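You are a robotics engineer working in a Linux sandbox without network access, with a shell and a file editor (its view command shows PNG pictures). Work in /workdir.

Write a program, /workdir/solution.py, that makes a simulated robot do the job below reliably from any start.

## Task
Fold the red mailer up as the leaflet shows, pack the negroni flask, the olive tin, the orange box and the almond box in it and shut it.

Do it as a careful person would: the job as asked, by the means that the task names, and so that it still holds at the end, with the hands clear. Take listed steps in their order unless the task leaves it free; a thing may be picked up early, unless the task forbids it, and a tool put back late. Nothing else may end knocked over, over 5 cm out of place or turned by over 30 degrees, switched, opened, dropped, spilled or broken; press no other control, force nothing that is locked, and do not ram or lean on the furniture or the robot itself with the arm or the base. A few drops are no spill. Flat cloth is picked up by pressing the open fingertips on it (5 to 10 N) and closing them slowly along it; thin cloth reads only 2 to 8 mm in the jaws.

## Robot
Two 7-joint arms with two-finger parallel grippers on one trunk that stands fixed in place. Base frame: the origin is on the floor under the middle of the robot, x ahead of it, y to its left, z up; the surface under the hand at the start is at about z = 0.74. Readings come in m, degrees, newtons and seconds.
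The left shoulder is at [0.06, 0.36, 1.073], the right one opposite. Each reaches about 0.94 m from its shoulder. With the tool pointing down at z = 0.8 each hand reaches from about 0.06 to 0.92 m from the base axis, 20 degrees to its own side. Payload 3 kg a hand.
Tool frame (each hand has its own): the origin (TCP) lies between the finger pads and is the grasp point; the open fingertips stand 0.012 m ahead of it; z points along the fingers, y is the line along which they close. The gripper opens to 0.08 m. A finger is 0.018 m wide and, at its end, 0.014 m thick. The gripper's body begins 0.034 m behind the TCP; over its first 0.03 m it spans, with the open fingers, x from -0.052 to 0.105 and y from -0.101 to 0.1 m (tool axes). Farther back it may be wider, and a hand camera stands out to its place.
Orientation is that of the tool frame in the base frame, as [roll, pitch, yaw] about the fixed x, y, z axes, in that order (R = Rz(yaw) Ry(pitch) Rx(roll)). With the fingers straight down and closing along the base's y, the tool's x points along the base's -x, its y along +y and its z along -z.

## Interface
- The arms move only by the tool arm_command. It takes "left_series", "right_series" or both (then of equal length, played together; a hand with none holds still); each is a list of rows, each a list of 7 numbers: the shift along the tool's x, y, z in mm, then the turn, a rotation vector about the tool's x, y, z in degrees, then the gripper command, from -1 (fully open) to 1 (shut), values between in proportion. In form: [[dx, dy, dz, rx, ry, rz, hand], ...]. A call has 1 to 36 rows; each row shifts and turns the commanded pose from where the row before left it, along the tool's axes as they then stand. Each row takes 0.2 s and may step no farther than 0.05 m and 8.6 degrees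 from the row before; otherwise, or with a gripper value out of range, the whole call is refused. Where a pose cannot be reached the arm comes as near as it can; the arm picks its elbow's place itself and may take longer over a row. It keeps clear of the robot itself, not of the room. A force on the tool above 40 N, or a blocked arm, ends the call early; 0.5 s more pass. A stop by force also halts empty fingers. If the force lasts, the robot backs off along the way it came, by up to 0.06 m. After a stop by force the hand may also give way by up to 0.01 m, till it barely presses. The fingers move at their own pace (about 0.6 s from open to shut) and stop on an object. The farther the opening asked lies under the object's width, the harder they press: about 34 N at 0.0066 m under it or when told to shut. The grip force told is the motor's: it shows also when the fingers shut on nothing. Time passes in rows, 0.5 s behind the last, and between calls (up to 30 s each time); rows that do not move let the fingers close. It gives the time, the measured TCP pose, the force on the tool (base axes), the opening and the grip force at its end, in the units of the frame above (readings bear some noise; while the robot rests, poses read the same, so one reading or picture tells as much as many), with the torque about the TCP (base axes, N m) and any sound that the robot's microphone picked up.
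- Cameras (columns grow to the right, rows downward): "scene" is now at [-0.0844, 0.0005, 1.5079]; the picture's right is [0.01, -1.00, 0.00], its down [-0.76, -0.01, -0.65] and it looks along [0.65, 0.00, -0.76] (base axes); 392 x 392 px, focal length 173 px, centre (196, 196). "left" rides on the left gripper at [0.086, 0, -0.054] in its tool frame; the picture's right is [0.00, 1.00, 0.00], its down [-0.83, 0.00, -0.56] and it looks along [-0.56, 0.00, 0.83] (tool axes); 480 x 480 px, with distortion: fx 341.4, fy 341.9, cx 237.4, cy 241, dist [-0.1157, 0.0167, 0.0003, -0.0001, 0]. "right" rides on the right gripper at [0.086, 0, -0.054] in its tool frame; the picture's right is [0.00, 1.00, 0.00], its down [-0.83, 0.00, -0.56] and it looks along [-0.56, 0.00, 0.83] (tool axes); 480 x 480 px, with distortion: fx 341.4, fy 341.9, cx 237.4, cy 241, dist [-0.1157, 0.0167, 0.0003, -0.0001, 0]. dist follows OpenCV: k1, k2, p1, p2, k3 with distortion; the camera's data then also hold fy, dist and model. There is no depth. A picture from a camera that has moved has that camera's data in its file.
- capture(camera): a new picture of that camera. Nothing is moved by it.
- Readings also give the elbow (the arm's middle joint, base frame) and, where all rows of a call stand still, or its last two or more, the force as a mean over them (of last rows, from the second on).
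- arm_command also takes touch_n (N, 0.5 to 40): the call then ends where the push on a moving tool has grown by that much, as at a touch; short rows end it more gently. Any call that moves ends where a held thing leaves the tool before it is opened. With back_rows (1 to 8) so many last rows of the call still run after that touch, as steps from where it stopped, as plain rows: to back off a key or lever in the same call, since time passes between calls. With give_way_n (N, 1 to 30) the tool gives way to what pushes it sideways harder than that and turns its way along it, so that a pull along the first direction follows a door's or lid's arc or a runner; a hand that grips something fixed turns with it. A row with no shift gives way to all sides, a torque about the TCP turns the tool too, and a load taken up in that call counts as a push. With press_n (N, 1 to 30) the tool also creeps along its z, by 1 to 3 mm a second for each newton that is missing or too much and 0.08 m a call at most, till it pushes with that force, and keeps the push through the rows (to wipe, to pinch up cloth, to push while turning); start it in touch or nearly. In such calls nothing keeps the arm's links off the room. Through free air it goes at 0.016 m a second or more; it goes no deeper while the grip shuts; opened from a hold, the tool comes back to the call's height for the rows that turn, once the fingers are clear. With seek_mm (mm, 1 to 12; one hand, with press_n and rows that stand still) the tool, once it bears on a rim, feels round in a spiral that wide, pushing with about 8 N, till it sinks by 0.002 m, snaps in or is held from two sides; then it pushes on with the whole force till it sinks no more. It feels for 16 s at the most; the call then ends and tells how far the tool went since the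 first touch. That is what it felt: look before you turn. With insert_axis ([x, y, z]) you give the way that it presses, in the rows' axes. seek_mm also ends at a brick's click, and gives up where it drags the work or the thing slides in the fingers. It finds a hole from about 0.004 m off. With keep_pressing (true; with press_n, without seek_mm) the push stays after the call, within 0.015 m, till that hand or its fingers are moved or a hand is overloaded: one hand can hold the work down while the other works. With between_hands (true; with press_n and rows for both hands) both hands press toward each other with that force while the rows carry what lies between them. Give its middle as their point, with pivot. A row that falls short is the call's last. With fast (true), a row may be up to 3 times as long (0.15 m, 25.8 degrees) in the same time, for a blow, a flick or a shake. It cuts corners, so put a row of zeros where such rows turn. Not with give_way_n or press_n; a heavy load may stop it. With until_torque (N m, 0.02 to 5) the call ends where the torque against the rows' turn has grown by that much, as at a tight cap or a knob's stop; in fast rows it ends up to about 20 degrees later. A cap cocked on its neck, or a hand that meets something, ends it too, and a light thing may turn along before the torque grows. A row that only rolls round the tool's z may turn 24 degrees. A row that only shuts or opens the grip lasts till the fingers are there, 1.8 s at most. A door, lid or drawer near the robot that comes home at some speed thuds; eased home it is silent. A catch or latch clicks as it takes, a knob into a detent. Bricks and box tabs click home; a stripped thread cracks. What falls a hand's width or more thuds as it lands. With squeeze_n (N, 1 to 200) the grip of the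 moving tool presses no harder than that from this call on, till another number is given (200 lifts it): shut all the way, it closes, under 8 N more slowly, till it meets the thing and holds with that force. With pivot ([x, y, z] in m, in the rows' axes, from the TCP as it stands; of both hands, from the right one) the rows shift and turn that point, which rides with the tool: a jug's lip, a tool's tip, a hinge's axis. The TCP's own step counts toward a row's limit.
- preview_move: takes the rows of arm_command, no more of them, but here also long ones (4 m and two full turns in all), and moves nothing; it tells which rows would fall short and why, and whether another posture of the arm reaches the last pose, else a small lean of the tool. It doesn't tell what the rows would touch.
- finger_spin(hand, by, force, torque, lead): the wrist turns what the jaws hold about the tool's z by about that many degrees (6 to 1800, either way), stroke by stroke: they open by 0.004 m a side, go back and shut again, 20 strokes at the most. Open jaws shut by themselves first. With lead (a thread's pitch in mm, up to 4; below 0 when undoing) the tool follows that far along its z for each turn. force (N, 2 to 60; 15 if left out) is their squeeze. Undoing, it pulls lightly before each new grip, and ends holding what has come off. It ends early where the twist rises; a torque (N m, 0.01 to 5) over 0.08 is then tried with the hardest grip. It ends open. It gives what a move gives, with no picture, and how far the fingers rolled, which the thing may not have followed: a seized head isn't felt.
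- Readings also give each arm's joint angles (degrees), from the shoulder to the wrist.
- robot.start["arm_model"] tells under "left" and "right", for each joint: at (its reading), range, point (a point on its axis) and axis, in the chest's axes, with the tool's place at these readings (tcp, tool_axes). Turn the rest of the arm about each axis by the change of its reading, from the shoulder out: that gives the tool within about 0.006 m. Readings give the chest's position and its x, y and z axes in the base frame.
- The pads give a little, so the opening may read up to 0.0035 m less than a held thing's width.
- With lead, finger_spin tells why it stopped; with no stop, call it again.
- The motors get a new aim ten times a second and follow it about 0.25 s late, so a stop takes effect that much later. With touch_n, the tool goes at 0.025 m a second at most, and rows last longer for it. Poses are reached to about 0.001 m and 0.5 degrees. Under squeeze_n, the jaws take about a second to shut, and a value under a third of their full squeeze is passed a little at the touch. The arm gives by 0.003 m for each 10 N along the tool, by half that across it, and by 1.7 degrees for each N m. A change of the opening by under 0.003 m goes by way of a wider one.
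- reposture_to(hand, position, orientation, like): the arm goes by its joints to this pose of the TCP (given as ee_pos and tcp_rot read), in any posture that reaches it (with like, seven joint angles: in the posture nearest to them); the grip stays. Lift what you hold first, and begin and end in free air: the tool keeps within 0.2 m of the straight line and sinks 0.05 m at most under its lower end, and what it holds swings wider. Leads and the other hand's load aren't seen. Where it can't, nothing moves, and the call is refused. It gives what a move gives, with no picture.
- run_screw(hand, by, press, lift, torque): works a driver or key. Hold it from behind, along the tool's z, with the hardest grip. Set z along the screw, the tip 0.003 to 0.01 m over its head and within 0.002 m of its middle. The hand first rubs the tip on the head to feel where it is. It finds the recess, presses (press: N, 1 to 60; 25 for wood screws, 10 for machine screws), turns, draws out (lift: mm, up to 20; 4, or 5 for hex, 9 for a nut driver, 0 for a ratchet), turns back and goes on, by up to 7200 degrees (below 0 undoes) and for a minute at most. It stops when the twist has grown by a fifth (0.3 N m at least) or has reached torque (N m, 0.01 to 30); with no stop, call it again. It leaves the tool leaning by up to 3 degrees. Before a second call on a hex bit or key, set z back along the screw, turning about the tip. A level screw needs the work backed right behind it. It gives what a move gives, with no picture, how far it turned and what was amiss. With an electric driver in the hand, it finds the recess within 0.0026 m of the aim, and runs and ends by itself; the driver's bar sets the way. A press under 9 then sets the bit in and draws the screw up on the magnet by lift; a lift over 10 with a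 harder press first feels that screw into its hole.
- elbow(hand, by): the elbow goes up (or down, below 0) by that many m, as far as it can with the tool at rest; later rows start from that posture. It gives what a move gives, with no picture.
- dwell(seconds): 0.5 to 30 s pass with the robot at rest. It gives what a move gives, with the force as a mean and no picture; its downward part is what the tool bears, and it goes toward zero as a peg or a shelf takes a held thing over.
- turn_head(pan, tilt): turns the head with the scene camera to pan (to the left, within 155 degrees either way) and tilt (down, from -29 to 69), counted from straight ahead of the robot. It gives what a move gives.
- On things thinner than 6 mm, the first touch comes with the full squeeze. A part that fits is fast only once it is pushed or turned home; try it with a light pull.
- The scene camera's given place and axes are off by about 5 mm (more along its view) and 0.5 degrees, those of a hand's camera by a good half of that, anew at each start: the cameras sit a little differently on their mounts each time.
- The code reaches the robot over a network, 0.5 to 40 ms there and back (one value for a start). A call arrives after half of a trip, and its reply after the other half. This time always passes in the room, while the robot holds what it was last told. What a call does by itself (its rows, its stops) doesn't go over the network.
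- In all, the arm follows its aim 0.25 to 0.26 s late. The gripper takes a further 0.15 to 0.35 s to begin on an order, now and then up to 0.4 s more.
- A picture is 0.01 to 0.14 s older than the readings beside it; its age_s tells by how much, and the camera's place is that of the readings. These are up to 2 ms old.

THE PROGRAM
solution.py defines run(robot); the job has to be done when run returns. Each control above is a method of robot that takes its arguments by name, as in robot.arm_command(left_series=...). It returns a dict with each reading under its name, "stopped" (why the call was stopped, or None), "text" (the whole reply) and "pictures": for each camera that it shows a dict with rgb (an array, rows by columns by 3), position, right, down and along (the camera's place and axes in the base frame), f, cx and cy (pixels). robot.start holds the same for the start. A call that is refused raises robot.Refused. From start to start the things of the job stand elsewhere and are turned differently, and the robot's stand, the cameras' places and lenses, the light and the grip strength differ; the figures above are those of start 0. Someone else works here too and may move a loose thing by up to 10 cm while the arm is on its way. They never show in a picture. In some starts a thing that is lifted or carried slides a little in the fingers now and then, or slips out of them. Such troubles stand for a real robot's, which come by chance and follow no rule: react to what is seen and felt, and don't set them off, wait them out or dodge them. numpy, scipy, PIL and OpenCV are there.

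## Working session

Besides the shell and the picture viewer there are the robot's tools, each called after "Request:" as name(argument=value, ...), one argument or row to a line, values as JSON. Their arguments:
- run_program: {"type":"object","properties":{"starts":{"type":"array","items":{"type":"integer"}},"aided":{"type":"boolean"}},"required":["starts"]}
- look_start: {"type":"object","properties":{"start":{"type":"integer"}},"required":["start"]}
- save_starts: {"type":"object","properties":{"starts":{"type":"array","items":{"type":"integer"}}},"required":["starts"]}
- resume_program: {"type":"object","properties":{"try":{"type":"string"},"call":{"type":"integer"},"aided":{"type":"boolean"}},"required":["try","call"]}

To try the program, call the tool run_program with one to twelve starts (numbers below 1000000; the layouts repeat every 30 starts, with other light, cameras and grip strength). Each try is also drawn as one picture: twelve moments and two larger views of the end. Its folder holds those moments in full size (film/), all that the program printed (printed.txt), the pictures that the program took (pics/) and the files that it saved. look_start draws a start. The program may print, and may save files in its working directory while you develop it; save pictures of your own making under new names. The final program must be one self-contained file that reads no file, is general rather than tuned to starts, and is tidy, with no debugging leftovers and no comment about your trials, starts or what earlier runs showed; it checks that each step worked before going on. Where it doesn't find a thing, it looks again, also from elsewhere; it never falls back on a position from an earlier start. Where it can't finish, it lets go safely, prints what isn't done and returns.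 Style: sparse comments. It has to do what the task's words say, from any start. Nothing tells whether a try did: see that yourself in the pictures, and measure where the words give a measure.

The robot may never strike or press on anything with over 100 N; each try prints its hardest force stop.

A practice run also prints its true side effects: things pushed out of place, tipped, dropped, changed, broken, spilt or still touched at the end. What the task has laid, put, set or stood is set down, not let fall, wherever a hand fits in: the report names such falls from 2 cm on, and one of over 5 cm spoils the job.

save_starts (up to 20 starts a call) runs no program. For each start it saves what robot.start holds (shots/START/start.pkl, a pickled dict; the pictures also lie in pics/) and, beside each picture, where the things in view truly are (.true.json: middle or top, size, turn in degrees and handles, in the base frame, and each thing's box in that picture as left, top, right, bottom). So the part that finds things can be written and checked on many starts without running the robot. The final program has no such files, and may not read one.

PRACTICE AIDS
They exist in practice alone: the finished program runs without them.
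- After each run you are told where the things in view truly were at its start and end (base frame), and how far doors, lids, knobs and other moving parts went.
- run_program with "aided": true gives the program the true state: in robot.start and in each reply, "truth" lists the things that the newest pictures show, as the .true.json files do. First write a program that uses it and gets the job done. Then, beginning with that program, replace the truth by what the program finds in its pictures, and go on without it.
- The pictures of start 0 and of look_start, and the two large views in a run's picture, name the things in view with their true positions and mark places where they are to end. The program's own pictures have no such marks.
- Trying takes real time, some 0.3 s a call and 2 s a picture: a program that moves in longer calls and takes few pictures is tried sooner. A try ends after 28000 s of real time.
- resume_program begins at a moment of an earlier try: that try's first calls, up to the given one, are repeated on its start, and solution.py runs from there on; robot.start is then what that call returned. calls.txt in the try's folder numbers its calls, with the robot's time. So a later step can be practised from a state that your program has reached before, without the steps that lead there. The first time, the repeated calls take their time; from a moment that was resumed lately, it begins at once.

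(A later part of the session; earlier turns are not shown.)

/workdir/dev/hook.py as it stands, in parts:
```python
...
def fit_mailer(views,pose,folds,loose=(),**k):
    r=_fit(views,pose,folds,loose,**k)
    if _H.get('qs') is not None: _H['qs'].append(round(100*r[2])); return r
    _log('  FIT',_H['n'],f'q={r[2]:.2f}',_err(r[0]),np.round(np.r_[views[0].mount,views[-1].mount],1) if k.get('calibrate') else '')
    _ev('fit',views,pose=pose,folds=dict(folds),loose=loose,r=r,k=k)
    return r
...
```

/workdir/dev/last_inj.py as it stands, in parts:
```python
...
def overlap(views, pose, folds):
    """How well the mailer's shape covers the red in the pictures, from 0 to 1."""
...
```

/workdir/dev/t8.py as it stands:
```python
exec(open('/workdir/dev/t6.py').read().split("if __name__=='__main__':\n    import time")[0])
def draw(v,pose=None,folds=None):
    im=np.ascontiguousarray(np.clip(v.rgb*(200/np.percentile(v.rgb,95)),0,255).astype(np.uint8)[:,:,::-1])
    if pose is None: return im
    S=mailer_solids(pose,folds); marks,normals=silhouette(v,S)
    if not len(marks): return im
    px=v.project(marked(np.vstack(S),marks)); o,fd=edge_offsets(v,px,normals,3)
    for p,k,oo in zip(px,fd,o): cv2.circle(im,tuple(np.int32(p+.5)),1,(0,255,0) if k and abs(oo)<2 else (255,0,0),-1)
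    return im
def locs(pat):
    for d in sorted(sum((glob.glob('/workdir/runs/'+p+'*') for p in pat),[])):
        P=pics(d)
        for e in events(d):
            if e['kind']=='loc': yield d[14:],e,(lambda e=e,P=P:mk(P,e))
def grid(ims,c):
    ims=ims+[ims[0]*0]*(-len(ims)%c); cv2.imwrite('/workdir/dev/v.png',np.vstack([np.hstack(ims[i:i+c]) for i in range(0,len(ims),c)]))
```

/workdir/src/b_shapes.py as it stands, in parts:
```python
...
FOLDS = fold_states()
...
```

Request:
run_program(
  starts=[145,146,150,151,152,153],
  aided=true,
)

```text
start 145: the program ran to its end; ended at 805 s after 449 calls; force stops 0; side effects: none; picture: runs/098_start145/film.png
truly, at the start (base frame, m): red mailer middle [0.582, -0.057, 0.741], turned -54.0 degrees; negroni flask middle [0.596, 0.5, 0.749], turned -44.0 degrees; red mailer inside top [0.586, -0.055, 0.743], turned -54.0 degrees; olive tin middle [0.789, 0.296, 0.749], turned 109.0 degrees; orange box middle [0.715, -0.324, 0.749], turned 3.0 degrees; almond box middle [0.572, -0.295, 0.75], turned -90.0 degrees; red mailer right front ear middle [0.584, -0.206, 0.741], turned to -0.0 degrees (shut 90.0, open 0.0); red mailer front wall middle [0.511, -0.109, 0.741], turned to 0.0 degrees (shut 90.0, open 0.0); red mailer right outer wall middle [0.658, -0.16, 0.741], turned to -0.0 degrees (shut 90.0, open 0.0); red mailer right wall top middle [0.678, -0.186, 0.741], turned to 0.0 degrees (shut 90.0, open 0.0); red mailer right inner wall middle [0.697, -0.212, 0.741], turned to 0.0 degrees (shut 90.0, open 0.0); red mailer left inner wall middle [0.468, 0.098, 0.741], turned to 0.0 degrees (shut 90.0, open 0.0); red mailer right back ear middle [0.724, -0.103, 0.741], turned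 to 0.0 degrees (shut 90.0, open 0.0); red mailer left back ear middle [0.581, 0.092, 0.741], turned to 0.0 degrees (shut 90.0, open 0.0); red mailer left lid wing middle [0.66, 0.135, 0.741], turned to 0.0 degrees (shut 90.0, open 0.0); red mailer left front ear middle [0.44, -0.011, 0.741], turned to -0.0 degrees (shut 90.0, open 0.0)
truly, at the end (base frame, m): red mailer middle [0.603, -0.014, 0.741], turned -91.0 degrees; negroni flask middle [0.609, 0.019, 0.752], turned 0.0 degrees; red mailer inside top [0.607, -0.014, 0.743], turned -91.0 degrees; olive tin middle [0.611, 0.019, 0.771], turned 180.0 degrees; orange box middle [0.605, -0.049, 0.752], turned -1.0 degrees; almond box middle [0.603, -0.049, 0.771], turned 180.0 degrees; red mailer tuck flap middle [0.552, -0.013, 0.867], turned to 59.9 degrees (shut 90.0, open 0.0); red mailer left lid wing middle [0.606, 0.072, 0.822], turned to 93.8 degrees (shut 90.0, open 0.0); red mailer left wall top middle [0.605, 0.081, 0.801], turned to 81.1 degrees (shut 90.0, open 0.0); red mailer lid middle [0.619, -0.014, 0.838], turned to 49.7 degrees (shut 90.0, open 0.0); red mailer left front ear middle [0.57, 0.082, 0.771], turned to 89.5 degrees (shut 90.0, open 0.0); red mailer left inner wall middle [0.605, 0.078, 0.773], turned to 98.1 degrees (shut 90.0, open 0.0); red mailer left outer wall middle [0.605, 0.085, 0.771], turned to 89.6 degrees (shut 90.0, open 0.0); red mailer front wall middle [0.542, -0.013, 0.771], turned to 86.1 degrees (shut 90.0, open 0.0); red mailer right lid wing middle [0.603, -0.1, 0.822], turned to 92.1 degrees (shut 90.0, open 0.0); red mailer right wall top middle [0.602, -0.109, 0.801], turned to 80.9 degrees (shut 90.0, open 0.0)
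truly, parts that move: red mailer right front ear turns from 90 (shut) to 0 (open) degrees: -0 at the start, -60.2 to 151.5 on the way, 89.5 at the end; red mailer front wall turns from 90 (shut) to 0 (open) degrees: 0 at the start, 0 to 156 on the way, 86.1 at the end; red mailer right outer wall turns from 90 (shut) to 0 (open) degrees: -0 at the start, -0.4 to 90.6 on the way, 89.6 at the end; red mailer right wall top turns from 90 (shut) to 0 (open) degrees: 0 at the start, 0 to 97.5 on the way, 80.9 at the end; red mailer right inner wall turns from 90 (shut) to 0 (open) degrees: 0 at the start, 0 to 106 on the way, 98.4 at the end; red mailer left inner wall turns from 90 (shut) to 0 (open) degrees: 0 at the start, 0 to 109.5 on the way, 98.1 at the end; red mailer right back ear turns from 90 (shut) to 0 (open) degrees: 0 at the start, -32.3 to 140.6 on the way, 89.5 at the end; red mailer left back ear turns from 90 (shut) to 0 (open) degrees: 0 at the start, -32.3 to 145.5 on the way, 89.5 at the end
Trouble: the lid won't go down
Trouble: the lid won't go down
Trouble: the lid won't go down
FAILED shut the lid the lid won't go down

start 146: the program ran to its end; ended at 699 s after 378 calls; force stops 0; side effects: none; picture: runs/098_start146/film.png
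truly, at the start (base frame, m): red mailer middle [0.697, -0.198, 0.741], turned 81.0 degrees; negroni flask middle [0.844, 0.192, 0.749], turned -172.0 degrees; red mailer inside top [0.693, -0.197, 0.743], turned 81.0 degrees; olive tin middle [0.609, 0.154, 0.749], turned -106.0 degrees; orange box middle [0.611, -0.526, 0.749], turned 22.0 degrees; almond box middle [0.534, -0.394, 0.75], turned -119.0 degrees; red mailer left lid wing middle [0.505, -0.277, 0.741], turned to 0.0 degrees (shut 90.0, open 0.0); red mailer left back ear middle [0.592, -0.304, 0.741], turned to 0.0 degrees (shut 90.0, open 0.0); red mailer tuck flap middle [0.441, -0.157, 0.741], turned to -0.0 degrees (shut 90.0, open 0.0); red mailer lid middle [0.523, -0.17, 0.741], turned to -0.0 degrees (shut 90.0, open 0.0); red mailer right lid wing middle [0.539, -0.063, 0.741], turned to 0.0 degrees (shut 90.0, open 0.0); red mailer left inner wall middle [0.666, -0.389, 0.741], turned to 0.0 degrees (shut 90.0, open 0.0); red mailer left wall top middle [0.671, -0.357, 0.741], turned to 0.0 degrees (shut 90.0, open 0.0); red mailer right back ear middle [0.63, -0.065, 0.741], turned to 0.0 degrees (shut 90.0, open 0.0); red mailer back wall middle [0.609, -0.184, 0.741], turned to -0.0 degrees (shut 90.0, open 0.0); red mailer left outer wall middle [0.677, -0.324, 0.741], turned to -0.0 degrees (shut 90.0, open 0.0)
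truly, at the end (base frame, m): red mailer middle [0.588, -0.012, 0.741], turned -91.0 degrees; red mailer right wall top middle [0.586, -0.107, 0.801], turned to 80.6 degrees (shut 90.0, open 0.0); red mailer right outer wall middle [0.586, -0.111, 0.771], turned to 89.6 degrees (shut 90.0, open 0.0); red mailer right inner wall middle [0.586, -0.103, 0.773], turned to 98.6 degrees (shut 90.0, open 0.0); red mailer right lid wing middle [0.586, -0.098, 0.776], turned to 92.8 degrees (shut 90.0, open 0.0); red mailer left wall top middle [0.591, 0.083, 0.801], turned to 81.2 degrees (shut 90.0, open 0.0); red mailer left front ear middle [0.557, 0.084, 0.771], turned to 89.5 degrees (shut 90.0, open 0.0); red mailer left lid wing middle [0.591, 0.074, 0.776], turned to 93.2 degrees (shut 90.0, open 0.0); red mailer left outer wall middle [0.591, 0.086, 0.771], turned to 89.6 degrees (shut 90.0, open 0.0); red mailer left inner wall middle [0.591, 0.079, 0.773], turned to 98.0 degrees (shut 90.0, open 0.0); red mailer lid middle [0.589, -0.012, 0.798], turned to 91.2 degrees (shut 90.0, open 0.0); red mailer front wall middle [0.528, -0.011, 0.771], turned to 88.0 degrees (shut 90.0, open 0.0); red mailer tuck flap middle [0.532, -0.011, 0.77], turned to 88.3 degrees (shut 90.0, open 0.0); red mailer back wall middle [0.647, -0.014, 0.771], turned to 91.1 degrees (shut 90.0, open 0.0)
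truly, parts that move: red mailer left lid wing turns from 90 (shut) to 0 (open) degrees: 0 at the start, -7.4 to 172 on the way, 93.2 at the end; red mailer left back ear turns from 90 (shut) to 0 (open) degrees: 0 at the start, -28.8 to 148.6 on the way, 89.5 at the end; red mailer tuck flap turns from 90 (shut) to 0 (open) degrees: -0 at the start, -0 to 117.9 on the way, 88.3 at the end; red mailer lid turns from 90 (shut) to 0 (open) degrees: -0 at the start, -4.5 to 91.2 on the way, 91.2 at the end; red mailer right lid wing turns from 90 (shut) to 0 (open) degrees: 0 at the start, 0 to 172 on the way, 92.8 at the end; red mailer left inner wall turns from 90 (shut) to 0 (open) degrees: 0 at the start, 0 to 105.9 on the way, 98 at the end; red mailer left wall top turns from 90 (shut) to 0 (open) degrees: 0 at the start, -0.1 to 98.1 on the way, 81.2 at the end; red mailer right back ear turns from 90 (shut) to 0 (open) degrees: 0 at the start, -28.8 to 140.2 on the way, 89.5 at the end

start 150: the program ran to its end; ended at 676 s after 381 calls; force stops 0; side effects: none; picture: runs/098_start150/film.png
truly, at the start (base frame, m): red mailer middle [0.696, -0.077, 0.741], turned 114.0 degrees; negroni flask middle [0.589, 0.377, 0.749], turned -108.0 degrees; red mailer inside top [0.692, -0.078, 0.743], turned 114.0 degrees; olive tin middle [0.703, 0.253, 0.749], turned 22.0 degrees; orange box middle [0.607, -0.485, 0.749], turned 102.0 degrees; almond box middle [0.62, -0.364, 0.75], turned 73.0 degrees; red mailer right inner wall middle [0.617, 0.099, 0.741], turned to 0.0 degrees (shut 90.0, open 0.0); red mailer right wall top middle [0.63, 0.07, 0.741], turned to 0.0 degrees (shut 90.0, open 0.0); red mailer right outer wall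 middle [0.644, 0.04, 0.741], turned to -0.0 degrees (shut 90.0, open 0.0); red mailer right front ear middle [0.726, 0.069, 0.741], turned to -0.0 degrees (shut 90.0, open 0.0); red mailer left lid wing middle [0.579, -0.248, 0.741], turned to 0.0 degrees (shut 90.0, open 0.0); red mailer left back ear middle [0.666, -0.223, 0.741], turned to 0.0 degrees (shut 90.0, open 0.0); red mailer right back ear middle [0.567, -0.002, 0.741], turned to 0.0 degrees (shut 90.0, open 0.0); red mailer left inner wall middle [0.775, -0.253, 0.741], turned to 0.0 degrees (shut 90.0, open 0.0); red mailer left wall top middle [0.762, -0.224, 0.741], turned to 0.0 degrees (shut 90.0, open 0.0); red mailer left outer wall middle [0.748, -0.194, 0.741], turned to -0.0 degrees (shut 90.0, open 0.0)
truly, at the end (base frame, m): red mailer middle [0.595, -0.007, 0.741], turned -92.0 degrees; red mailer right wall top middle [0.591, -0.102, 0.801], turned to 80.4 degrees (shut 90.0, open 0.0); red mailer right outer wall middle [0.591, -0.105, 0.771], turned to 89.6 degrees (shut 90.0, open 0.0); red mailer right inner wall middle [0.591, -0.098, 0.773], turned to 98.8 degrees (shut 90.0, open 0.0); red mailer right lid wing middle [0.593, -0.093, 0.776], turned to 93.3 degrees (shut 90.0, open 0.0); red mailer left wall top middle [0.599, 0.088, 0.801], turned to 81.2 degrees (shut 90.0, open 0.0); red mailer left lid wing middle [0.6, 0.079, 0.776], turned to 92.9 degrees (shut 90.0, open 0.0); red mailer left outer wall middle [0.599, 0.091, 0.771], turned to 89.6 degrees (shut 90.0, open 0.0); red mailer left inner wall middle [0.599, 0.084, 0.773], turned to 98.0 degrees (shut 90.0, open 0.0); red mailer lid middle [0.596, -0.007, 0.798], turned to 92.0 degrees (shut 90.0, open 0.0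); red mailer front wall middle [0.536, -0.005, 0.771], turned to 88.8 degrees (shut 90.0, open 0.0); red mailer tuck flap middle [0.539, -0.005, 0.77], turned to 87.4 degrees (shut 90.0, open 0.0); red mailer back wall middle [0.654, -0.009, 0.771], turned to 90.3 degrees (shut 90.0, open 0.0)
truly, parts that move: red mailer right inner wall turns from 90 (shut) to 0 (open) degrees: 0 at the start, 0 to 109.7 on the way, 98.8 at the end; red mailer right wall top turns from 90 (shut) to 0 (open) degrees: 0 at the start, 0 to 92.2 on the way, 80.4 at the end; red mailer right outer wall turns from 90 (shut) to 0 (open) degrees: -0 at the start, -0.4 to 90.6 on the way, 89.6 at the end; red mailer right front ear turns from 90 (shut) to 0 (open) degrees: -0 at the start, -54.9 to 149.3 on the way, 89.5 at the end; red mailer left lid wing turns from 90 (shut) to 0 (open) degrees: 0 at the start, -4.6 to 172 on the way, 92.9 at the end; red mailer left back ear turns from 90 (shut) to 0 (open) degrees: 0 at the start, -30.4 to 146.8 on the way, 89.5 at the end; red mailer right back ear turns from 90 (shut) to 0 (open) degrees: 0 at the start, -30.4 to 141.6 on the way, 89.5 at the end; red mailer left inner wall turns from 90 (shut) to 0 (open) degrees: 0 at the start, 0 to 104.9 on the way, 98 at the end

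start 151: the program ran to its end; ended at 825 s after 451 calls; force stops 1, the hardest at 40 N; side effects: none; picture: runs/098_start151/film.png
truly, at the start (base frame, m): red mailer middle [0.524, 0.119, 0.741], turned -124.0 degrees; negroni flask middle [0.482, 0.385, 0.749], turned 120.0 degrees; red mailer inside top [0.527, 0.117, 0.743], turned -124.0 degrees; olive tin middle [0.627, 0.371, 0.749], turned 56.0 degrees; orange box middle [0.628, -0.357, 0.749], turned -168.0 degrees; almond box middle [0.502, -0.233, 0.75], turned 27.0 degrees; red mailer left front ear middle [0.518, 0.268, 0.741], turned to -0.0 degrees (shut 90.0, open 0.0); red mailer left wall top middle [0.613, 0.253, 0.741], turned to 0.0 degrees (shut 90.0, open 0.0); red mailer left inner wall middle [0.631, 0.28, 0.741], turned to 0.0 degrees (shut 90.0, open 0.0); red mailer left outer wall middle [0.595, 0.226, 0.741], turned to -0.0 degrees (shut 90.0, open 0.0); red mailer right lid wing middle [0.61, -0.069, 0.741], turned to 0.0 degrees (shut 90.0, open 0.0); red mailer front wall middle [0.45, 0.168, 0.741], turned to 0.0 degrees (shut 90.0, open 0.0); red mailer right back ear middle [0.529, -0.03, 0.741], turned to 0.0 degrees (shut 90.0, open 0.0); red mailer tuck flap middle [0.739, -0.025, 0.741], turned to -0.0 degrees (shut 90.0, open 0.0); red mailer left back ear middle [0.663, 0.171, 0.741], turned to 0.0 degrees (shut 90.0, open 0.0); red mailer lid middle [0.669, 0.022, 0.741], turned to -0.0 degrees (shut 90.0, open 0.0)
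truly, at the end (base frame, m): red mailer middle [0.579, -0.01, 0.741], turned -90.0 degrees; red mailer right wall top middle [0.58, -0.105, 0.801], turned to 81.1 degrees (shut 90.0, open 0.0); red mailer right outer wall middle [0.58, -0.108, 0.771], turned to 89.6 degrees (shut 90.0, open 0.0); red mailer right inner wall middle [0.58, -0.101, 0.773], turned to 98.1 degrees (shut 90.0, open 0.0); red mailer right lid wing middle [0.58, -0.095, 0.776], turned to 93.4 degrees (shut 90.0, open 0.0); red mailer left wall top middle [0.579, 0.085, 0.801], turned to 81.6 degrees (shut 90.0, open 0.0); red mailer left lid wing middle [0.579, 0.076, 0.776], turned to 93.5 degrees (shut 90.0, open 0.0); red mailer left outer wall middle [0.579, 0.089, 0.771], turned to 89.6 degrees (shut 90.0, open 0.0); red mailer left inner wall middle [0.579, 0.082, 0.772], turned to 97.7 degrees (shut 90.0, open 0.0); red mailer lid middle [0.58, -0.01, 0.798], turned to 91.6 degrees (shut 90.0, open 0.0); red mailer front wall middle [0.52, -0.01, 0.771], turned to 89.1 degrees (shut 90.0, open 0.0); red mailer tuck flap middle [0.523, -0.01, 0.77], turned to 87.8 degrees (shut 90.0, open 0.0); red mailer back wall middle [0.638, -0.009, 0.771], turned to 90.7 degrees (shut 90.0, open 0.0); leaflet middle [0.894, -0.004, 0.873], turned -95.0 degrees
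truly, parts that move: red mailer left front ear turns from 90 (shut) to 0 (open) degrees: -0 at the start, -65.7 to 146.6 on the way, 89.5 at the end; red mailer left wall top turns from 90 (shut) to 0 (open) degrees: 0 at the start, -0.1 to 97.9 on the way, 81.6 at the end; red mailer left inner wall turns from 90 (shut) to 0 (open) degrees: 0 at the start, 0 to 109.4 on the way, 97.7 at the end; red mailer left outer wall turns from 90 (shut) to 0 (open) degrees: -0 at the start, -1.6 to 90.4 on the way, 89.6 at the end; red mailer right lid wing turns from 90 (shut) to 0 (open) degrees: 0 at the start, 0 to 172 on the way, 93.4 at the end; red mailer front wall turns from 90 (shut) to 0 (open) degrees: 0 at the start, 0 to 157.2 on the way, 89.1 at the end; red mailer right back ear turns from 90 (shut) to 0 (open) degrees: 0 at the start, -30.3 to 144.3 on the way, 89.5 at the end; red mailer tuck flap turns from 90 (shut) to 0 (open) degrees: -0 at the start, -0.1 to 119.8 on the way, 87.8 at the end
Trouble: stopped in row 11 (right hand): the force on the tool passed its limit at 40 N (the readings are from after the stop); the commanded pose is now the measured one
Trouble: the lid panel doesn't stay folded
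Trouble: the lid panel doesn't stay folded

start 152: the program ran to its end; ended at 687 s after 377 calls; force stops 0; side effects: none; picture: runs/098_start152/film.png
truly, at the start (base frame, m): red mailer middle [0.454, -0.107, 0.741], turned -91.0 degrees; negroni flask middle [0.492, 0.258, 0.749], turned -28.0 degrees; red mailer inside top [0.458, -0.107, 0.743], turned -91.0 degrees; olive tin middle [0.633, 0.197, 0.749], turned 147.0 degrees; orange box middle [0.477, -0.438, 0.749], turned -59.0 degrees; almond box middle [0.674, -0.434, 0.75], turned 10.0 degrees; red mailer left inner wall middle [0.459, 0.086, 0.741], turned to 0.0 degrees (shut 90.0, open 0.0); red mailer left wall top middle [0.458, 0.054, 0.741], turned to 0.0 degrees (shut 90.0, open 0.0); red mailer left back ear middle [0.544, 0.012, 0.741], turned to 0.0 degrees (shut 90.0, open 0.0); red mailer left outer wall middle [0.457, 0.021, 0.741], turned to -0.0 degrees (shut 90.0, open 0.0); red mailer right inner wall middle [0.45, -0.3, 0.741], turned to 0.0 degrees (shut 90.0, open 0.0); red mailer right wall top middle [0.451, -0.268, 0.741], turned to 0.0 degrees (shut 90.0, open 0.0); red mailer right back ear middle [0.539, -0.23, 0.741], turned to 0.0 degrees (shut 90.0, open 0.0); red mailer right outer wall middle [0.452, -0.235, 0.741], turned to -0.0 degrees (shut 90.0, open 0.0); red mailer left lid wing middle [0.633, -0.002, 0.741], turned to 0.0 degrees (shut 90.0, open 0.0); red mailer left front ear middle [0.37, 0.016, 0.741], turned to -0.0 degrees (shut 90.0, open 0.0)
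truly, at the end (base frame, m): red mailer right wall top middle [0.576, -0.103, 0.801], turned to 81.6 degrees (shut 90.0, open 0.0); red mailer right outer wall middle [0.576, -0.106, 0.771], turned to 89.6 degrees (shut 90.0, open 0.0); red mailer right inner wall middle [0.576, -0.099, 0.772], turned to 97.6 degrees (shut 90.0, open 0.0); red mailer right lid wing middle [0.577, -0.094, 0.776], turned to 92.8 degrees (shut 90.0, open 0.0); red mailer left wall top middle [0.581, 0.088, 0.801], turned to 81.5 degrees (shut 90.0, open 0.0); red mailer left lid wing middle [0.581, 0.078, 0.776], turned to 93.0 degrees (shut 90.0, open 0.0); red mailer left outer wall middle [0.581, 0.091, 0.771], turned to 89.6 degrees (shut 90.0, open 0.0); red mailer left inner wall middle [0.581, 0.084, 0.772], turned to 97.7 degrees (shut 90.0, open 0.0); red mailer lid middle [0.579, -0.008, 0.798], turned to 91.5 degrees (shut 90.0, open 0.0); red mailer front wall middle [0.519, -0.006, 0.771], turned to 89.1 degrees (shut 90.0, open 0.0); red mailer tuck flap middle [0.522, -0.006, 0.77], turned to 88.0 degrees (shut 90.0, open 0.0); red mailer back wall middle [0.637, -0.009, 0.771], turned to 90.8 degrees (shut 90.0, open 0.0); leaflet middle [0.906, -0.024, 0.873], turned -88.0 degrees
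truly, parts that move: red mailer left inner wall turns from 90 (shut) to 0 (open) degrees: 0 at the start, 0 to 109.7 on the way, 97.7 at the end; red mailer left wall top turns from 90 (shut) to 0 (open) degrees: 0 at the start, -0.2 to 98 on the way, 81.5 at the end; red mailer left back ear turns from 90 (shut) to 0 (open) degrees: 0 at the start, -31.9 to 146.2 on the way, 89.5 at the end; red mailer left outer wall turns from 90 (shut) to 0 (open) degrees: -0 at the start, -1.2 to 90.4 on the way, 89.6 at the end; red mailer right inner wall turns from 90 (shut) to 0 (open) degrees: 0 at the start, 0 to 104.7 on the way, 97.6 at the end; red mailer right wall top turns from 90 (shut) to 0 (open) degrees: 0 at the start, 0 to 97.1 on the way, 81.6 at the end; red mailer right back ear turns from 90 (shut) to 0 (open) degrees: 0 at the start, -31.9 to 142.2 on the way, 89.5 at the end; red mailer right outer wall turns from 90 (shut) to 0 (open) degrees: -0 at the start, -0.5 to 90.5 on the way, 89.6 at the end

start 153: the program ran to its end; ended at 710 s after 404 calls; force stops 0; side effects: none; picture: runs/098_start153/film.png
truly, at the start (base frame, m): red mailer middle [0.534, -0.081, 0.741], turned -38.0 degrees; negroni flask middle [0.605, 0.351, 0.749], turned -92.0 degrees; red mailer inside top [0.537, -0.078, 0.743], turned -38.0 degrees; olive tin middle [0.516, 0.182, 0.749], turned 35.0 degrees; orange box middle [0.685, -0.347, 0.749], turned 180.0 degrees; almond box middle [0.45, -0.316, 0.75], turned 88.0 degrees; red mailer left lid wing middle [0.557, 0.125, 0.741], turned to 0.0 degrees (shut 90.0, open 0.0); red mailer tuck flap middle [0.693, 0.123, 0.741], turned to -0.0 degrees (shut 90.0, open 0.0); red mailer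 lid middle [0.642, 0.058, 0.741], turned to -0.0 degrees (shut 90.0, open 0.0); red mailer left back ear middle [0.492, 0.062, 0.741], turned to 0.0 degrees (shut 90.0, open 0.0); red mailer right front ear middle [0.576, -0.224, 0.741], turned to -0.0 degrees (shut 90.0, open 0.0); red mailer front wall middle [0.48, -0.151, 0.741], turned to 0.0 degrees (shut 90.0, open 0.0); red mailer back wall middle [0.589, -0.011, 0.741], turned to -0.0 degrees (shut 90.0, open 0.0); red mailer right outer wall middle [0.635, -0.16, 0.741], turned to -0.0 degrees (shut 90.0, open 0.0); red mailer left outer wall middle [0.433, -0.002, 0.741], turned to -0.0 degrees (shut 90.0, open 0.0); red mailer left inner wall middle [0.382, 0.038, 0.741], turned to 0.0 degrees (shut 90.0, open 0.0)
truly, at the end (base frame, m): red mailer middle [0.596, -0.01, 0.741], turned -91.0 degrees; red mailer right wall top middle [0.594, -0.105, 0.801], turned to 80.6 degrees (shut 90.0, open 0.0); red mailer right outer wall middle [0.594, -0.108, 0.771], turned to 89.6 degrees (shut 90.0, open 0.0); red mailer right inner wall middle [0.595, -0.101, 0.773], turned to 98.6 degrees (shut 90.0, open 0.0); red mailer right lid wing middle [0.596, -0.096, 0.776], turned to 92.8 degrees (shut 90.0, open 0.0); red mailer left wall top middle [0.599, 0.085, 0.801], turned to 81.2 degrees (shut 90.0, open 0.0); red mailer left lid wing middle [0.6, 0.076, 0.776], turned to 92.9 degrees (shut 90.0, open 0.0); red mailer left outer wall middle [0.599, 0.089, 0.771], turned to 89.6 degrees (shut 90.0, open 0.0); red mailer left inner wall middle [0.598, 0.081, 0.773], turned to 98.0 degrees (shut 90.0, open 0.0); red mailer lid middle [0.598, -0.01, 0.798], turned to 92.1 degrees (shut 90.0, open 0.0); red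 mailer front wall middle [0.537, -0.009, 0.771], turned to 88.7 degrees (shut 90.0, open 0.0); red mailer tuck flap middle [0.541, -0.009, 0.77], turned to 87.3 degrees (shut 90.0, open 0.0); red mailer back wall middle [0.655, -0.011, 0.771], turned to 90.2 degrees (shut 90.0, open 0.0); leaflet middle [0.938, -0.018, 0.873], turned -83.0 degrees
truly, parts that move: red mailer left lid wing turns from 90 (shut) to 0 (open) degrees: 0 at the start, -0.7 to 172 on the way, 92.9 at the end; red mailer tuck flap turns from 90 (shut) to 0 (open) degrees: -0 at the start, -0 to 116.6 on the way, 87.3 at the end; red mailer lid turns from 90 (shut) to 0 (open) degrees: -0 at the start, -3.1 to 92.2 on the way, 92.1 at the end; red mailer left back ear turns from 90 (shut) to 0 (open) degrees: 0 at the start, -31.9 to 152.2 on the way, 89.5 at the end; red mailer right front ear turns from 90 (shut) to 0 (open) degrees: -0 at the start, -60.3 to 148 on the way, 89.5 at the end; red mailer front wall turns from 90 (shut) to 0 (open) degrees: 0 at the start, 0 to 155.8 on the way, 88.7 at the end; red mailer back wall turns from 90 (shut) to 0 (open) degrees: -0 at the start, -0.2 to 150.1 on the way, 90.2 at the end; red mailer right outer wall turns from 90 (shut) to 0 (open) degrees: -0 at the start, -0.6 to 90.5 on the way, 89.6 at the end
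```

```bash
cd /workdir && sed -n '/STEP 7 /,$p' runs/098_start145/trace.txt | grep -v -E "take_stock|look_over|rise:|ease_off" | cut -c1-150 | sed -n '1,12p;/STEP 10/,+42p'; echo; grep -h -E "PACKED|LOC.* lid" runs/098*/trace.txt | cut -c1-100; grep -B3 -m1 "LET GO" runs/098_start151/trace.txt | cut -c1-150
```

```text
== STEP 7 fold the lid's tuck flap call 339 real 896s robot 583s
340 fold_tuck:1415 L[-224 60 130]F[-1 0 0]w40 box[-1 -1 0]+1t0 
341 fold_tuck:1416 L[-108 59 129]F[0 0 1]w40 R[-59 113 210]F[0 0 0]w52 box[-1 -1 0]+1t0 
342 fold_tuck:1417 L[-110 58 130]F[-1 0 8]w3 box[0 -3 1]+1t0 l=4 
343 fold_tuck:1418 L[-110 57 130]F[1 -2 6]w3 R[-64 51 162]F[0 0 5]w52 box[-6 -12 1]-4t0 llw=4 tf=119 
344 fold_tuck:1419 L[-111 58 129]F[0 -1 8]w3 R[198 -21 248]F[0 0 0]w52 box[-3 -6 1]-1t0 llw=1 tf=59 
345 fold_tuck:1420 L[-220 56 134]F[0 0 0]w40 box[-3 -6 0]-0t0 l=1 
346 look_at_box:1354 L[-220 -17 160]F[1 0 0]w40 box[-3 -6 0]-0t0 
347 look_at_box:1355 L[-135 -105 213]F[-1 0 -1]w0 R[132 -100 212]F[1 0 1]w0 box[-3 -6 0]-0t0 
 LOC 349 tuck [88, 94] n=2 err[-1.2 -1.1]+0.3 b=88 t=62
== STEP 8 fold the lid's right wing call 349 real 940s robot 612s
350 fold_wing:1434 L[-35 -15 55]F[0 0 1]w0 R[189 124 114]F[1 0 0]w54 box[-1 -1 0]+0t0 oli[-9 -1 31]t0 
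== STEP 10 shut the lid call 381 real 1049s robot 681s
382 shut:1454 L[57 60 237]F[0 1 0]w50 R[83 91 43]F[0 1 0]w0 box[-1 -1 0]+1t0 
383 shut:1457 L[59 54 227]F[0 0 0]w50 R[88 75 47]F[0 0 1]w0 box[-1 -1 0]-0t0 
384 shut:1458 L[59 54 181]F[1 -1 2]w50 box[-1 -1 1]-0t1 l=-5 tf=100 
385 shut:1459 L[58 -28 88]F[-6 -3 32]w52 R[88 76 47]F[0 5 0]w0 box[-2 3 0]-0t0 l=63 
386 shut:1460 L[58 -31 71]F[-1 -1 2]w80 box[-2 3 0]-0t0 fw=85 l=73 tf=73 
387 shut:1461 L[58 -31 64]F[-2 -5 12]w80 box[-2 3 0]-0t0 l=80 tf=65 
388 shut:1462 L[58 -31 64]F[-3 -6 12]w80 box[-2 3 0]-0t0 
389 shut:1462 L[58 -31 64]F[-3 -8 14]w80 R[88 75 46]F[0 3 -2]w0 box[-2 3 0]-0t0 
392 shut:1465 R[243 1 61]F[0 -1 0]w0 box[-2 3 0]-1t0 
393 shut:1466 L[-135 -96 214]F[1 0 -1]w0 box[-2 3 0]-1t0 
== LET GO Failed("the lid won't go down")
395 let_go:795 L[500 127 293]F[0 0 0]w0 R[592 -327 93]F[0 0 1]w0 box[599 -12 0]-92t0 
 LOC 405 lid [84, 95, 96, 96] n=2 err[-1.7 -0.7]-0.3 f=88 b=92 l=74 t=92
406 shut:1454 L[61 -25 136]F[0 1 1]w50 R[82 93 43]F[0 -1 0]w0 box[2 1 0]+3t0 
407 shut:1457 L[57 -28 124]F[0 -2 2]w50 R[88 76 47]F[1 3 1]w0 box[1 1 0]+1t0 l=51 tf=74 
408 shut:1458 L[57 -28 90]F[-1 -8 18]w51 R[88 76 47]F[1 4 0]w0 box[1 1 0]+1t0 l=65 tf=96 
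409 shut:1459 L[57 -28 89]F[-6 -9 33]w51 R[88 77 47]F[1 5 -2]w0 box[1 1 0]+1t0 
410 shut:1460 L[56 -29 71]F[1 -1 0]w80 R[87 76 47]F[2 2 2]w0 box[0 0 0]+1t0 l=76 tf=74 
411 shut:1461 L[57 -30 65]F[-1 -7 11]w80 box[0 0 0]+1t0 l=81 tf=66 
412 shut:1462 L[57 -30 65]F[-2 -6 11]w80 box[0 0 0]+1t0 
413 shut:1462 L[57 -30 65]F[-4 -8 13]w80 R[87 76 47]F[1 3 0]w0 box[0 1 0]+1t0 
414 shut:1462 L[57 -30 65]F[-4 -7 14]w80 box[0 1 0]+1t0 
417 shut:1465 R[242 -4 60]F[0 -1 0]w0 box[-1 0 0]-0t0 
418 shut:1466 L[-131 -98 214]F[1 -1 -1]w0 box[-1 0 0]-0t0 
== LET GO Failed("the lid won't go down")
420 let_go:795 L[502 126 293]F[0 -1 0]w0 R[588 -328 94]F[0 -1 1]w0 box[600 -13 0]-92t0 
 LOC 430 lid [83, 96, 96, 96] n=2 err[-2.1 -0.9]-0.4 f=89 b=91 l=78 t=90
431 shut:1454 L[58 -25 134]F[0 -1 1]w50 R[88 88 44]F[0 0 0]w0 box[0 1 0]+2t0 
432 shut:1457 L[58 -25 126]F[-1 -1 2]w50 R[86 79 46]F[0 2 0]w0 box[0 2 0]+2t0 l=53 tf=67 
433 shut:1458 L[60 -26 90]F[0 -11 19]w51 R[86 79 46]F[0 4 -1]w0 box[0 2 0]+2t0 l=65 tf=94 
434 shut:1459 L[60 -26 89]F[-3 -8 31]w52 R[86 79 46]F[1 5 -1]w0 box[0 2 0]+2t0 
435 shut:1460 L[58 -28 71]F[1 -1 0]w80 box[-1 2 0]+1t0 l=76 tf=72 
436 shut:1461 L[58 -29 65]F[-4 -4 10]w80 box[-1 2 0]+1t0 l=81 tf=65 
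437 shut:1462 L[59 -29 65]F[-3 -5 12]w80 box[-1 2 0]+1t0 
438 shut:1462 L[59 -29 65]F[-2 -7 14]w80 box[-1 2 0]+1t0 
441 shut:1465 R[237 -1 61]F[0 0 0]w0 box[-1 2 0]+1t0 
442 shut:1466 L[-133 -100 216]F[0 -1 1]w0 box[-1 2 0]+1t0 
== LET GO Failed("the lid won't go down")
444 let_go:795 L[501 125 298]F[1 1 0]w0 R[593 -326 94]F[0 0 0]w0 box[603 -14 0]-91t0 
== FAILED the lid won't go down

 PACKED 270 negroni flask [1780 0 76 0]
 PACKED 287 orange box [1648 36 2956 0]
 PACKED 304 olive tin [1340 2540 2964 0]
 PACKED 335 almond box [1328 2940 0 3164]
 LOC 405 lid [84, 95, 96, 96] n=2 err[-1.7 -0.7]-0.3 f=88 b=92 l=74 t=92
 LOC 430 lid [83, 96, 96, 96] n=2 err[-2.1 -0.9]-0.4 f=89 b=91 l=78 t=90
 PACKED 263 negroni flask [1940 56 128 0]
 PACKED 280 orange box [1880 160 2988 0]
 PACKED 297 olive tin [1052 3144 3024 0]
 PACKED 314 almond box [1800 2984 164 3248]
 LOC 378 lid [68, 81, 74, 83] n=2 err[-0.4 -0.5]-0.0 l=113 t=93
 PACKED 254 negroni flask [1712 0 100 0]
 PACKED 271 orange box [1760 24 2904 0]
 PACKED 288 olive tin [1160 2896 2944 12]
 PACKED 316 almond box [1380 2976 36 3512]
 LOC 381 lid [73, 89, 88, 90] n=2 err[-0.8 0.3]-0.0 l=109 t=90
 PACKED 263 negroni flask [1128 12 140 0]
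 PACKED 280 orange box [1684 76 2736 0]
 PACKED 297 olive tin [996 2372 2996 0]
 PACKED 314 almond box [2140 2856 112 2332]
 LOC 393 lid [71, 85, 85, 85] n=2 err[0.3 -0.9]+0.3 l=42 t=61
 LOC 405 lid [99, 98, 99, 99] n=2 err[-0.1 -1.1]+0.2 f=92 b=93 l=20 t=55
 LOC 422 lid [64, 81, 81, 80] n=2 err[0.3 -0.3]+0.1 l=42 t=62
 LOC 434 lid [97, 98, 97, 97] n=2 [578.2 -8.8 -90.2] f=93 b=93 l=33 t=60
 LOC 451 lid [69, 86, 86, 86] n=2 err[0.3 -0.5]-0.2 l=90 t=86
 PACKED 263 negroni flask [1676 8 12 0]
 PACKED 280 orange box [1696 4 3028 0]
 PACKED 297 olive tin [1080 3008 2912 0]
 PACKED 314 almond box [1904 2756 4 3136]
 LOC 377 lid [71, 88, 84, 90] n=2 err[-0.3 0.3]+0.3 l=110 t=90
 PACKED 289 negroni flask [1684 0 68 0]
 PACKED 306 orange box [1680 8 3016 0]
 PACKED 323 olive tin [1120 2940 2884 0]
 PACKED 340 almond box [2004 2540 8 3060]
 LOC 404 lid [75, 89, 84, 90] n=2 err[-0.4 -0.6]+0.2 l=109 t=90
== STEP 7 fold the lid's tuck flap call 318 real 852s robot 547s
319 fold_tuck:1415 L[-222 57 130]F[1 1 1]w40 box[0 -2 0]-0t0 
320 fold_tuck:1416 L[-111 58 127]F[0 -1 0]w40 R[-64 110 211]F[0 0 1]w52 box[0 -2 0]-0t0 STOP stopped in row 11 (right hand): the force on the tool pas
== LET GO Failed('stopped in row 11 (right hand): the force on the tool passed its limit at 40 N (the readings are from after the stop); the commanded
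```

```bash
cd /workdir && sed -n '/STEP 7 /,$p' runs/098_start151/trace.txt | grep -v -E "take_stock|look_over|rise:|fold_wing|look_at_box|let_go" | cut -c1-140 | sed -n '4,200p' | grep -v "ease_off.*fold" | head -62; grep -E "^(31[6-9]|32[0-1]|33[0-4]) " runs/098_start151/joints.txt; grep -E "^(341|342) " runs/098_start145/joints.txt
```

```text
== LET GO Failed('stopped in row 11 (right hand): the force on the tool passed its limit at 40 N (the readings are from after the stop); the
322 release:785 L[645 100 127]F[1 1 -1]w72 box[586 -11 0]-90t0 
323 release:785 R[698 53 212]F[1 0 1]w80 box[585 -11 0]-89t0 l=6 
 LOC 334 tuck [95, 92] n=2 err[-0. -1.5]+0.4 f=93 b=88 t=-4
335 fold_tuck:1415 L[-221 57 129]F[-1 -1 0]w40 box[0 -2 0]+0t0 
336 fold_tuck:1416 L[-110 58 129]F[0 0 1]w40 R[-62 112 211]F[0 1 6]w51 box[0 -2 0]+0t0 
337 fold_tuck:1417 L[-110 57 132]F[0 0 8]w2 box[0 -4 1]+1t0 l=4 tf=-0 
338 fold_tuck:1418 L[-109 57 132]F[0 -2 11]w2 R[-61 53 163]F[0 0 6]w52 box[-6 -13 1]-5t0 llw=4 tf=120 
339 fold_tuck:1419 L[-110 57 132]F[-1 0 11]w2 R[201 -19 247]F[-1 0 -1]w52 box[-3 -8 1]-2t0 llw=1 tf=60 
340 fold_tuck:1420 L[-218 58 133]F[1 0 0]w40 box[-3 -8 0]-2t0 l=1 
 LOC 344 tuck [83, 90] n=2 err[-0.4 -1.7]+0.3 b=88 t=63
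== STEP 8 fold the lid's right wing call 344 real 940s robot 608s
 LOC 360 None [74] n=2 err[1.1 -0.8]+0.4 b=89
== STEP 9 fold the lid's left wing call 360 real 995s robot 645s
 LOC 376 None [77] n=2 err[0.5 -1.4]-0.0 b=89
== STEP 10 shut the lid call 376 real 1052s robot 679s
377 shut:1454 L[57 54 234]F[0 0 0]w50 R[87 90 46]F[1 -1 0]w0 box[0 -1 0]-0t0 
378 shut:1457 L[59 57 227]F[0 1 1]w50 R[85 77 46]F[0 -1 0]w0 box[0 -1 0]-0t0 
379 shut:1458 L[59 55 182]F[1 -1 2]w50 box[0 0 1]-0t0 l=-4 tf=98 
380 shut:1459 L[59 -30 73]F[-1 -5 5]w51 box[-1 2 0]-0t0 l=76 
381 shut:1460 L[59 -30 74]F[1 0 0]w80 box[-1 2 0]-0t0 
382 shut:1461 L[59 -29 60]F[-1 -1 4]w80 box[-1 2 0]-0t0 l=85 tf=94 
383 shut:1462 L[59 -29 57]F[-1 -2 2]w80 box[-1 2 0]-0t0 l=89 tf=91 
384 shut:1462 L[59 -29 55]F[0 -2 4]w80 box[-1 2 0]-0t0 
385 shut:1462 L[59 -29 54]F[0 -3 8]w80 box[-1 2 0]-0t0 
386 shut:1462 L[59 -29 54]F[-3 -5 12]w80 box[-1 2 0]-0t0 
387 shut:1462 L[59 -29 54]F[-1 -4 13]w80 box[-1 2 0]-0t0 l=91 tf=88 
388 ease_off:1084<shut:1464 L[59 -27 55]F[0 -2 2]w80 box[-1 2 0]-0t0 
389 ease_off:1085<shut:1464 L[60 -27 124]F[0 -1 1]w80 box[-1 1 0]-0t0 
390 shut:1465 R[241 1 58]F[0 0 0]w0 box[-1 1 0]-0t0 
391 shut:1466 L[-138 -101 218]F[0 0 0]w0 box[-1 1 0]-0t0 
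 LOC 393 lid [71, 85, 85, 85] n=2 err[0.3 -0.9]+0.3 l=42 t=61
== LET GO Failed("the lid panel doesn't stay folded")
 LOC 405 lid [99, 98, 99, 99] n=2 err[-0.1 -1.1]+0.2 f=92 b=93 l=20 t=55
406 shut:1454 L[56 13 219]F[0 1 0]w50 R[85 88 46]F[1 0 0]w0 box[0 -1 0]+0t0 
407 shut:1457 L[60 14 203]F[0 0 0]w50 R[85 79 45]F[-1 0 0]w0 box[0 -1 0]+0t0 
408 shut:1458 L[57 14 158]F[0 0 0]w50 box[0 -1 0]+0t0 
409 shut:1459 L[58 -29 71]F[0 0 1]w50 box[0 -1 0]+0t0 
410 shut:1460 L[58 -29 71]F[-1 0 0]w80 box[0 -1 0]+0t0 
411 shut:1461 L[59 -29 60]F[0 0 1]w80 box[0 -1 0]+0t0 
412 shut:1462 L[59 -30 58]F[0 0 0]w80 box[0 -1 0]+0t0 
413 shut:1462 L[58 -30 55]F[0 0 1]w80 box[0 -1 0]+0t0 
414 shut:1462 L[59 -29 54]F[-2 -2 6]w80 box[0 0 0]+0t0 
415 shut:1462 L[59 -29 54]F[-4 -3 9]w80 box[0 0 0]+0t0 
416 shut:1462 L[59 -29 54]F[-3 -3 13]w80 box[0 0 0]+0t0 
417 ease_off:1084<shut:1464 L[60 -29 57]F[0 -1 0]w80 box[1 0 0]+0t0 
418 ease_off:1085<shut:1464 L[58 -28 128]F[0 0 -1]w80 box[1 0 0]+0t0 
419 shut:1465 R[241 3 61]F[1 0 0]w0 box[1 0 0]+0t0 
420 shut:1466 L[-133 -102 214]F[0 1 0]w0 box[1 0 0]+0t0 
 LOC 422 lid [64, 81, 81, 80] n=2 err[0.3 -0.3]+0.1 l=42 t=62
== LET GO Failed("the lid panel doesn't stay folded")
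 LOC 434 lid [97, 98, 97, 97] n=2 [578.2 -8.8 -90.2] f=93 b=93 l=33 t=60
435 shut:1454 L[61 -1 197]F[0 1 0]w50 R[81 92 48]F[0 0 0]w0 
436 shut:1457 L[57 -6 187]F[0 0 0]w50 R[89 77 43]F[0 -1 0]w0 
437 shut:1458 L[58 -3 144]F[0 1 0]w50 
438 shut:1459 L[58 -28 69]F[0 0 0]w50 
439 shut:1460 L[58 -28 69]F[0 0 0]w80 
440 shut:1461 L[56 -29 57]F[0 0 0]w80 
441 shut:1462 L[57 -29 55]F[0 0 -1]w80 
442 shut:1462 L[57 -27 54]F[-1 -1 7]w80 
443 shut:1462 L[57 -28 54]F[-2 -3 9]w80 
444 shut:1462 L[57 -27 54]F[-2 -4 10]w80 
316 547s [ 26  -3   3 140   4  40 -44] [ 38  -4 -13 141   2  40 -46]
319 554s [ -4  37  -1 110  79  80  34] [ 38  -4 -13 142   2  40 -46]
320 557s [  3  38   5 109  86  71  34] [ 38  43  -9  72  15  62 -66]
332 575s [  7  -2   6 117  -9  67 -74] [ 13  -2   0 117  -8  66 -74]
341 593s [  5  40   3 105  86  72  36] [ 46  48 -26  67  28  66 -72]
342 595s [  5  40   3 106  87  72  36] [ 46  48 -26  67  28  66 -72]
```

```bash
cd /workdir && cat > dev/q.py <<'E'
exec(open('/workdir/dev/t8.py').read())
ims=[]
for d,e,V in locs(['098_start151','098_start145']):
    if e['fold']!='lid' or e['n'] not in (393,405): continue
    V=V(); out=[]
    for st in FOLDS['lid'][1]:
        p,f,q=fit_mailer(V,e['pose'],{**e['folds'],**st},(*e['loose'],*st))
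        out.append(f"{q:.2f}/{overlap(V,p,f):.3f}/{overlap(V,p,{**f,**st}):.3f}{[round(f[k]) for k in st]}")
    print(d,e['n'],*out)
    if '151' in d and e['n']==393:
        ims+=[draw(v,p,f) for v in V]; ims+=[np.dstack([np.uint8(v.red>0.24)*255]*3) for v in V]
    if '145' in d: ims+=[draw(v) for v in V]
grid(ims,4)
E
python3 dev/q.py
```

```text
098_start145 405 0.84/0.573/0.560[5, 55] 0.95/0.617/0.619[23, 59] 0.96/0.619/0.618[74, 92] 0.95/0.620/0.620[79, 91]
098_start151 393 0.71/0.776/0.766[3, 55] 0.84/0.865/0.835[42, 61] 0.85/0.865/0.855[90, 97] 0.85/0.865/0.865[90, 91]
098_start151 405 0.98/0.606/0.553[20, 55] 0.98/0.607/0.607[35, 60] 0.99/0.604/0.604[66, 95] 0.98/0.607/0.607[88, 88]
```

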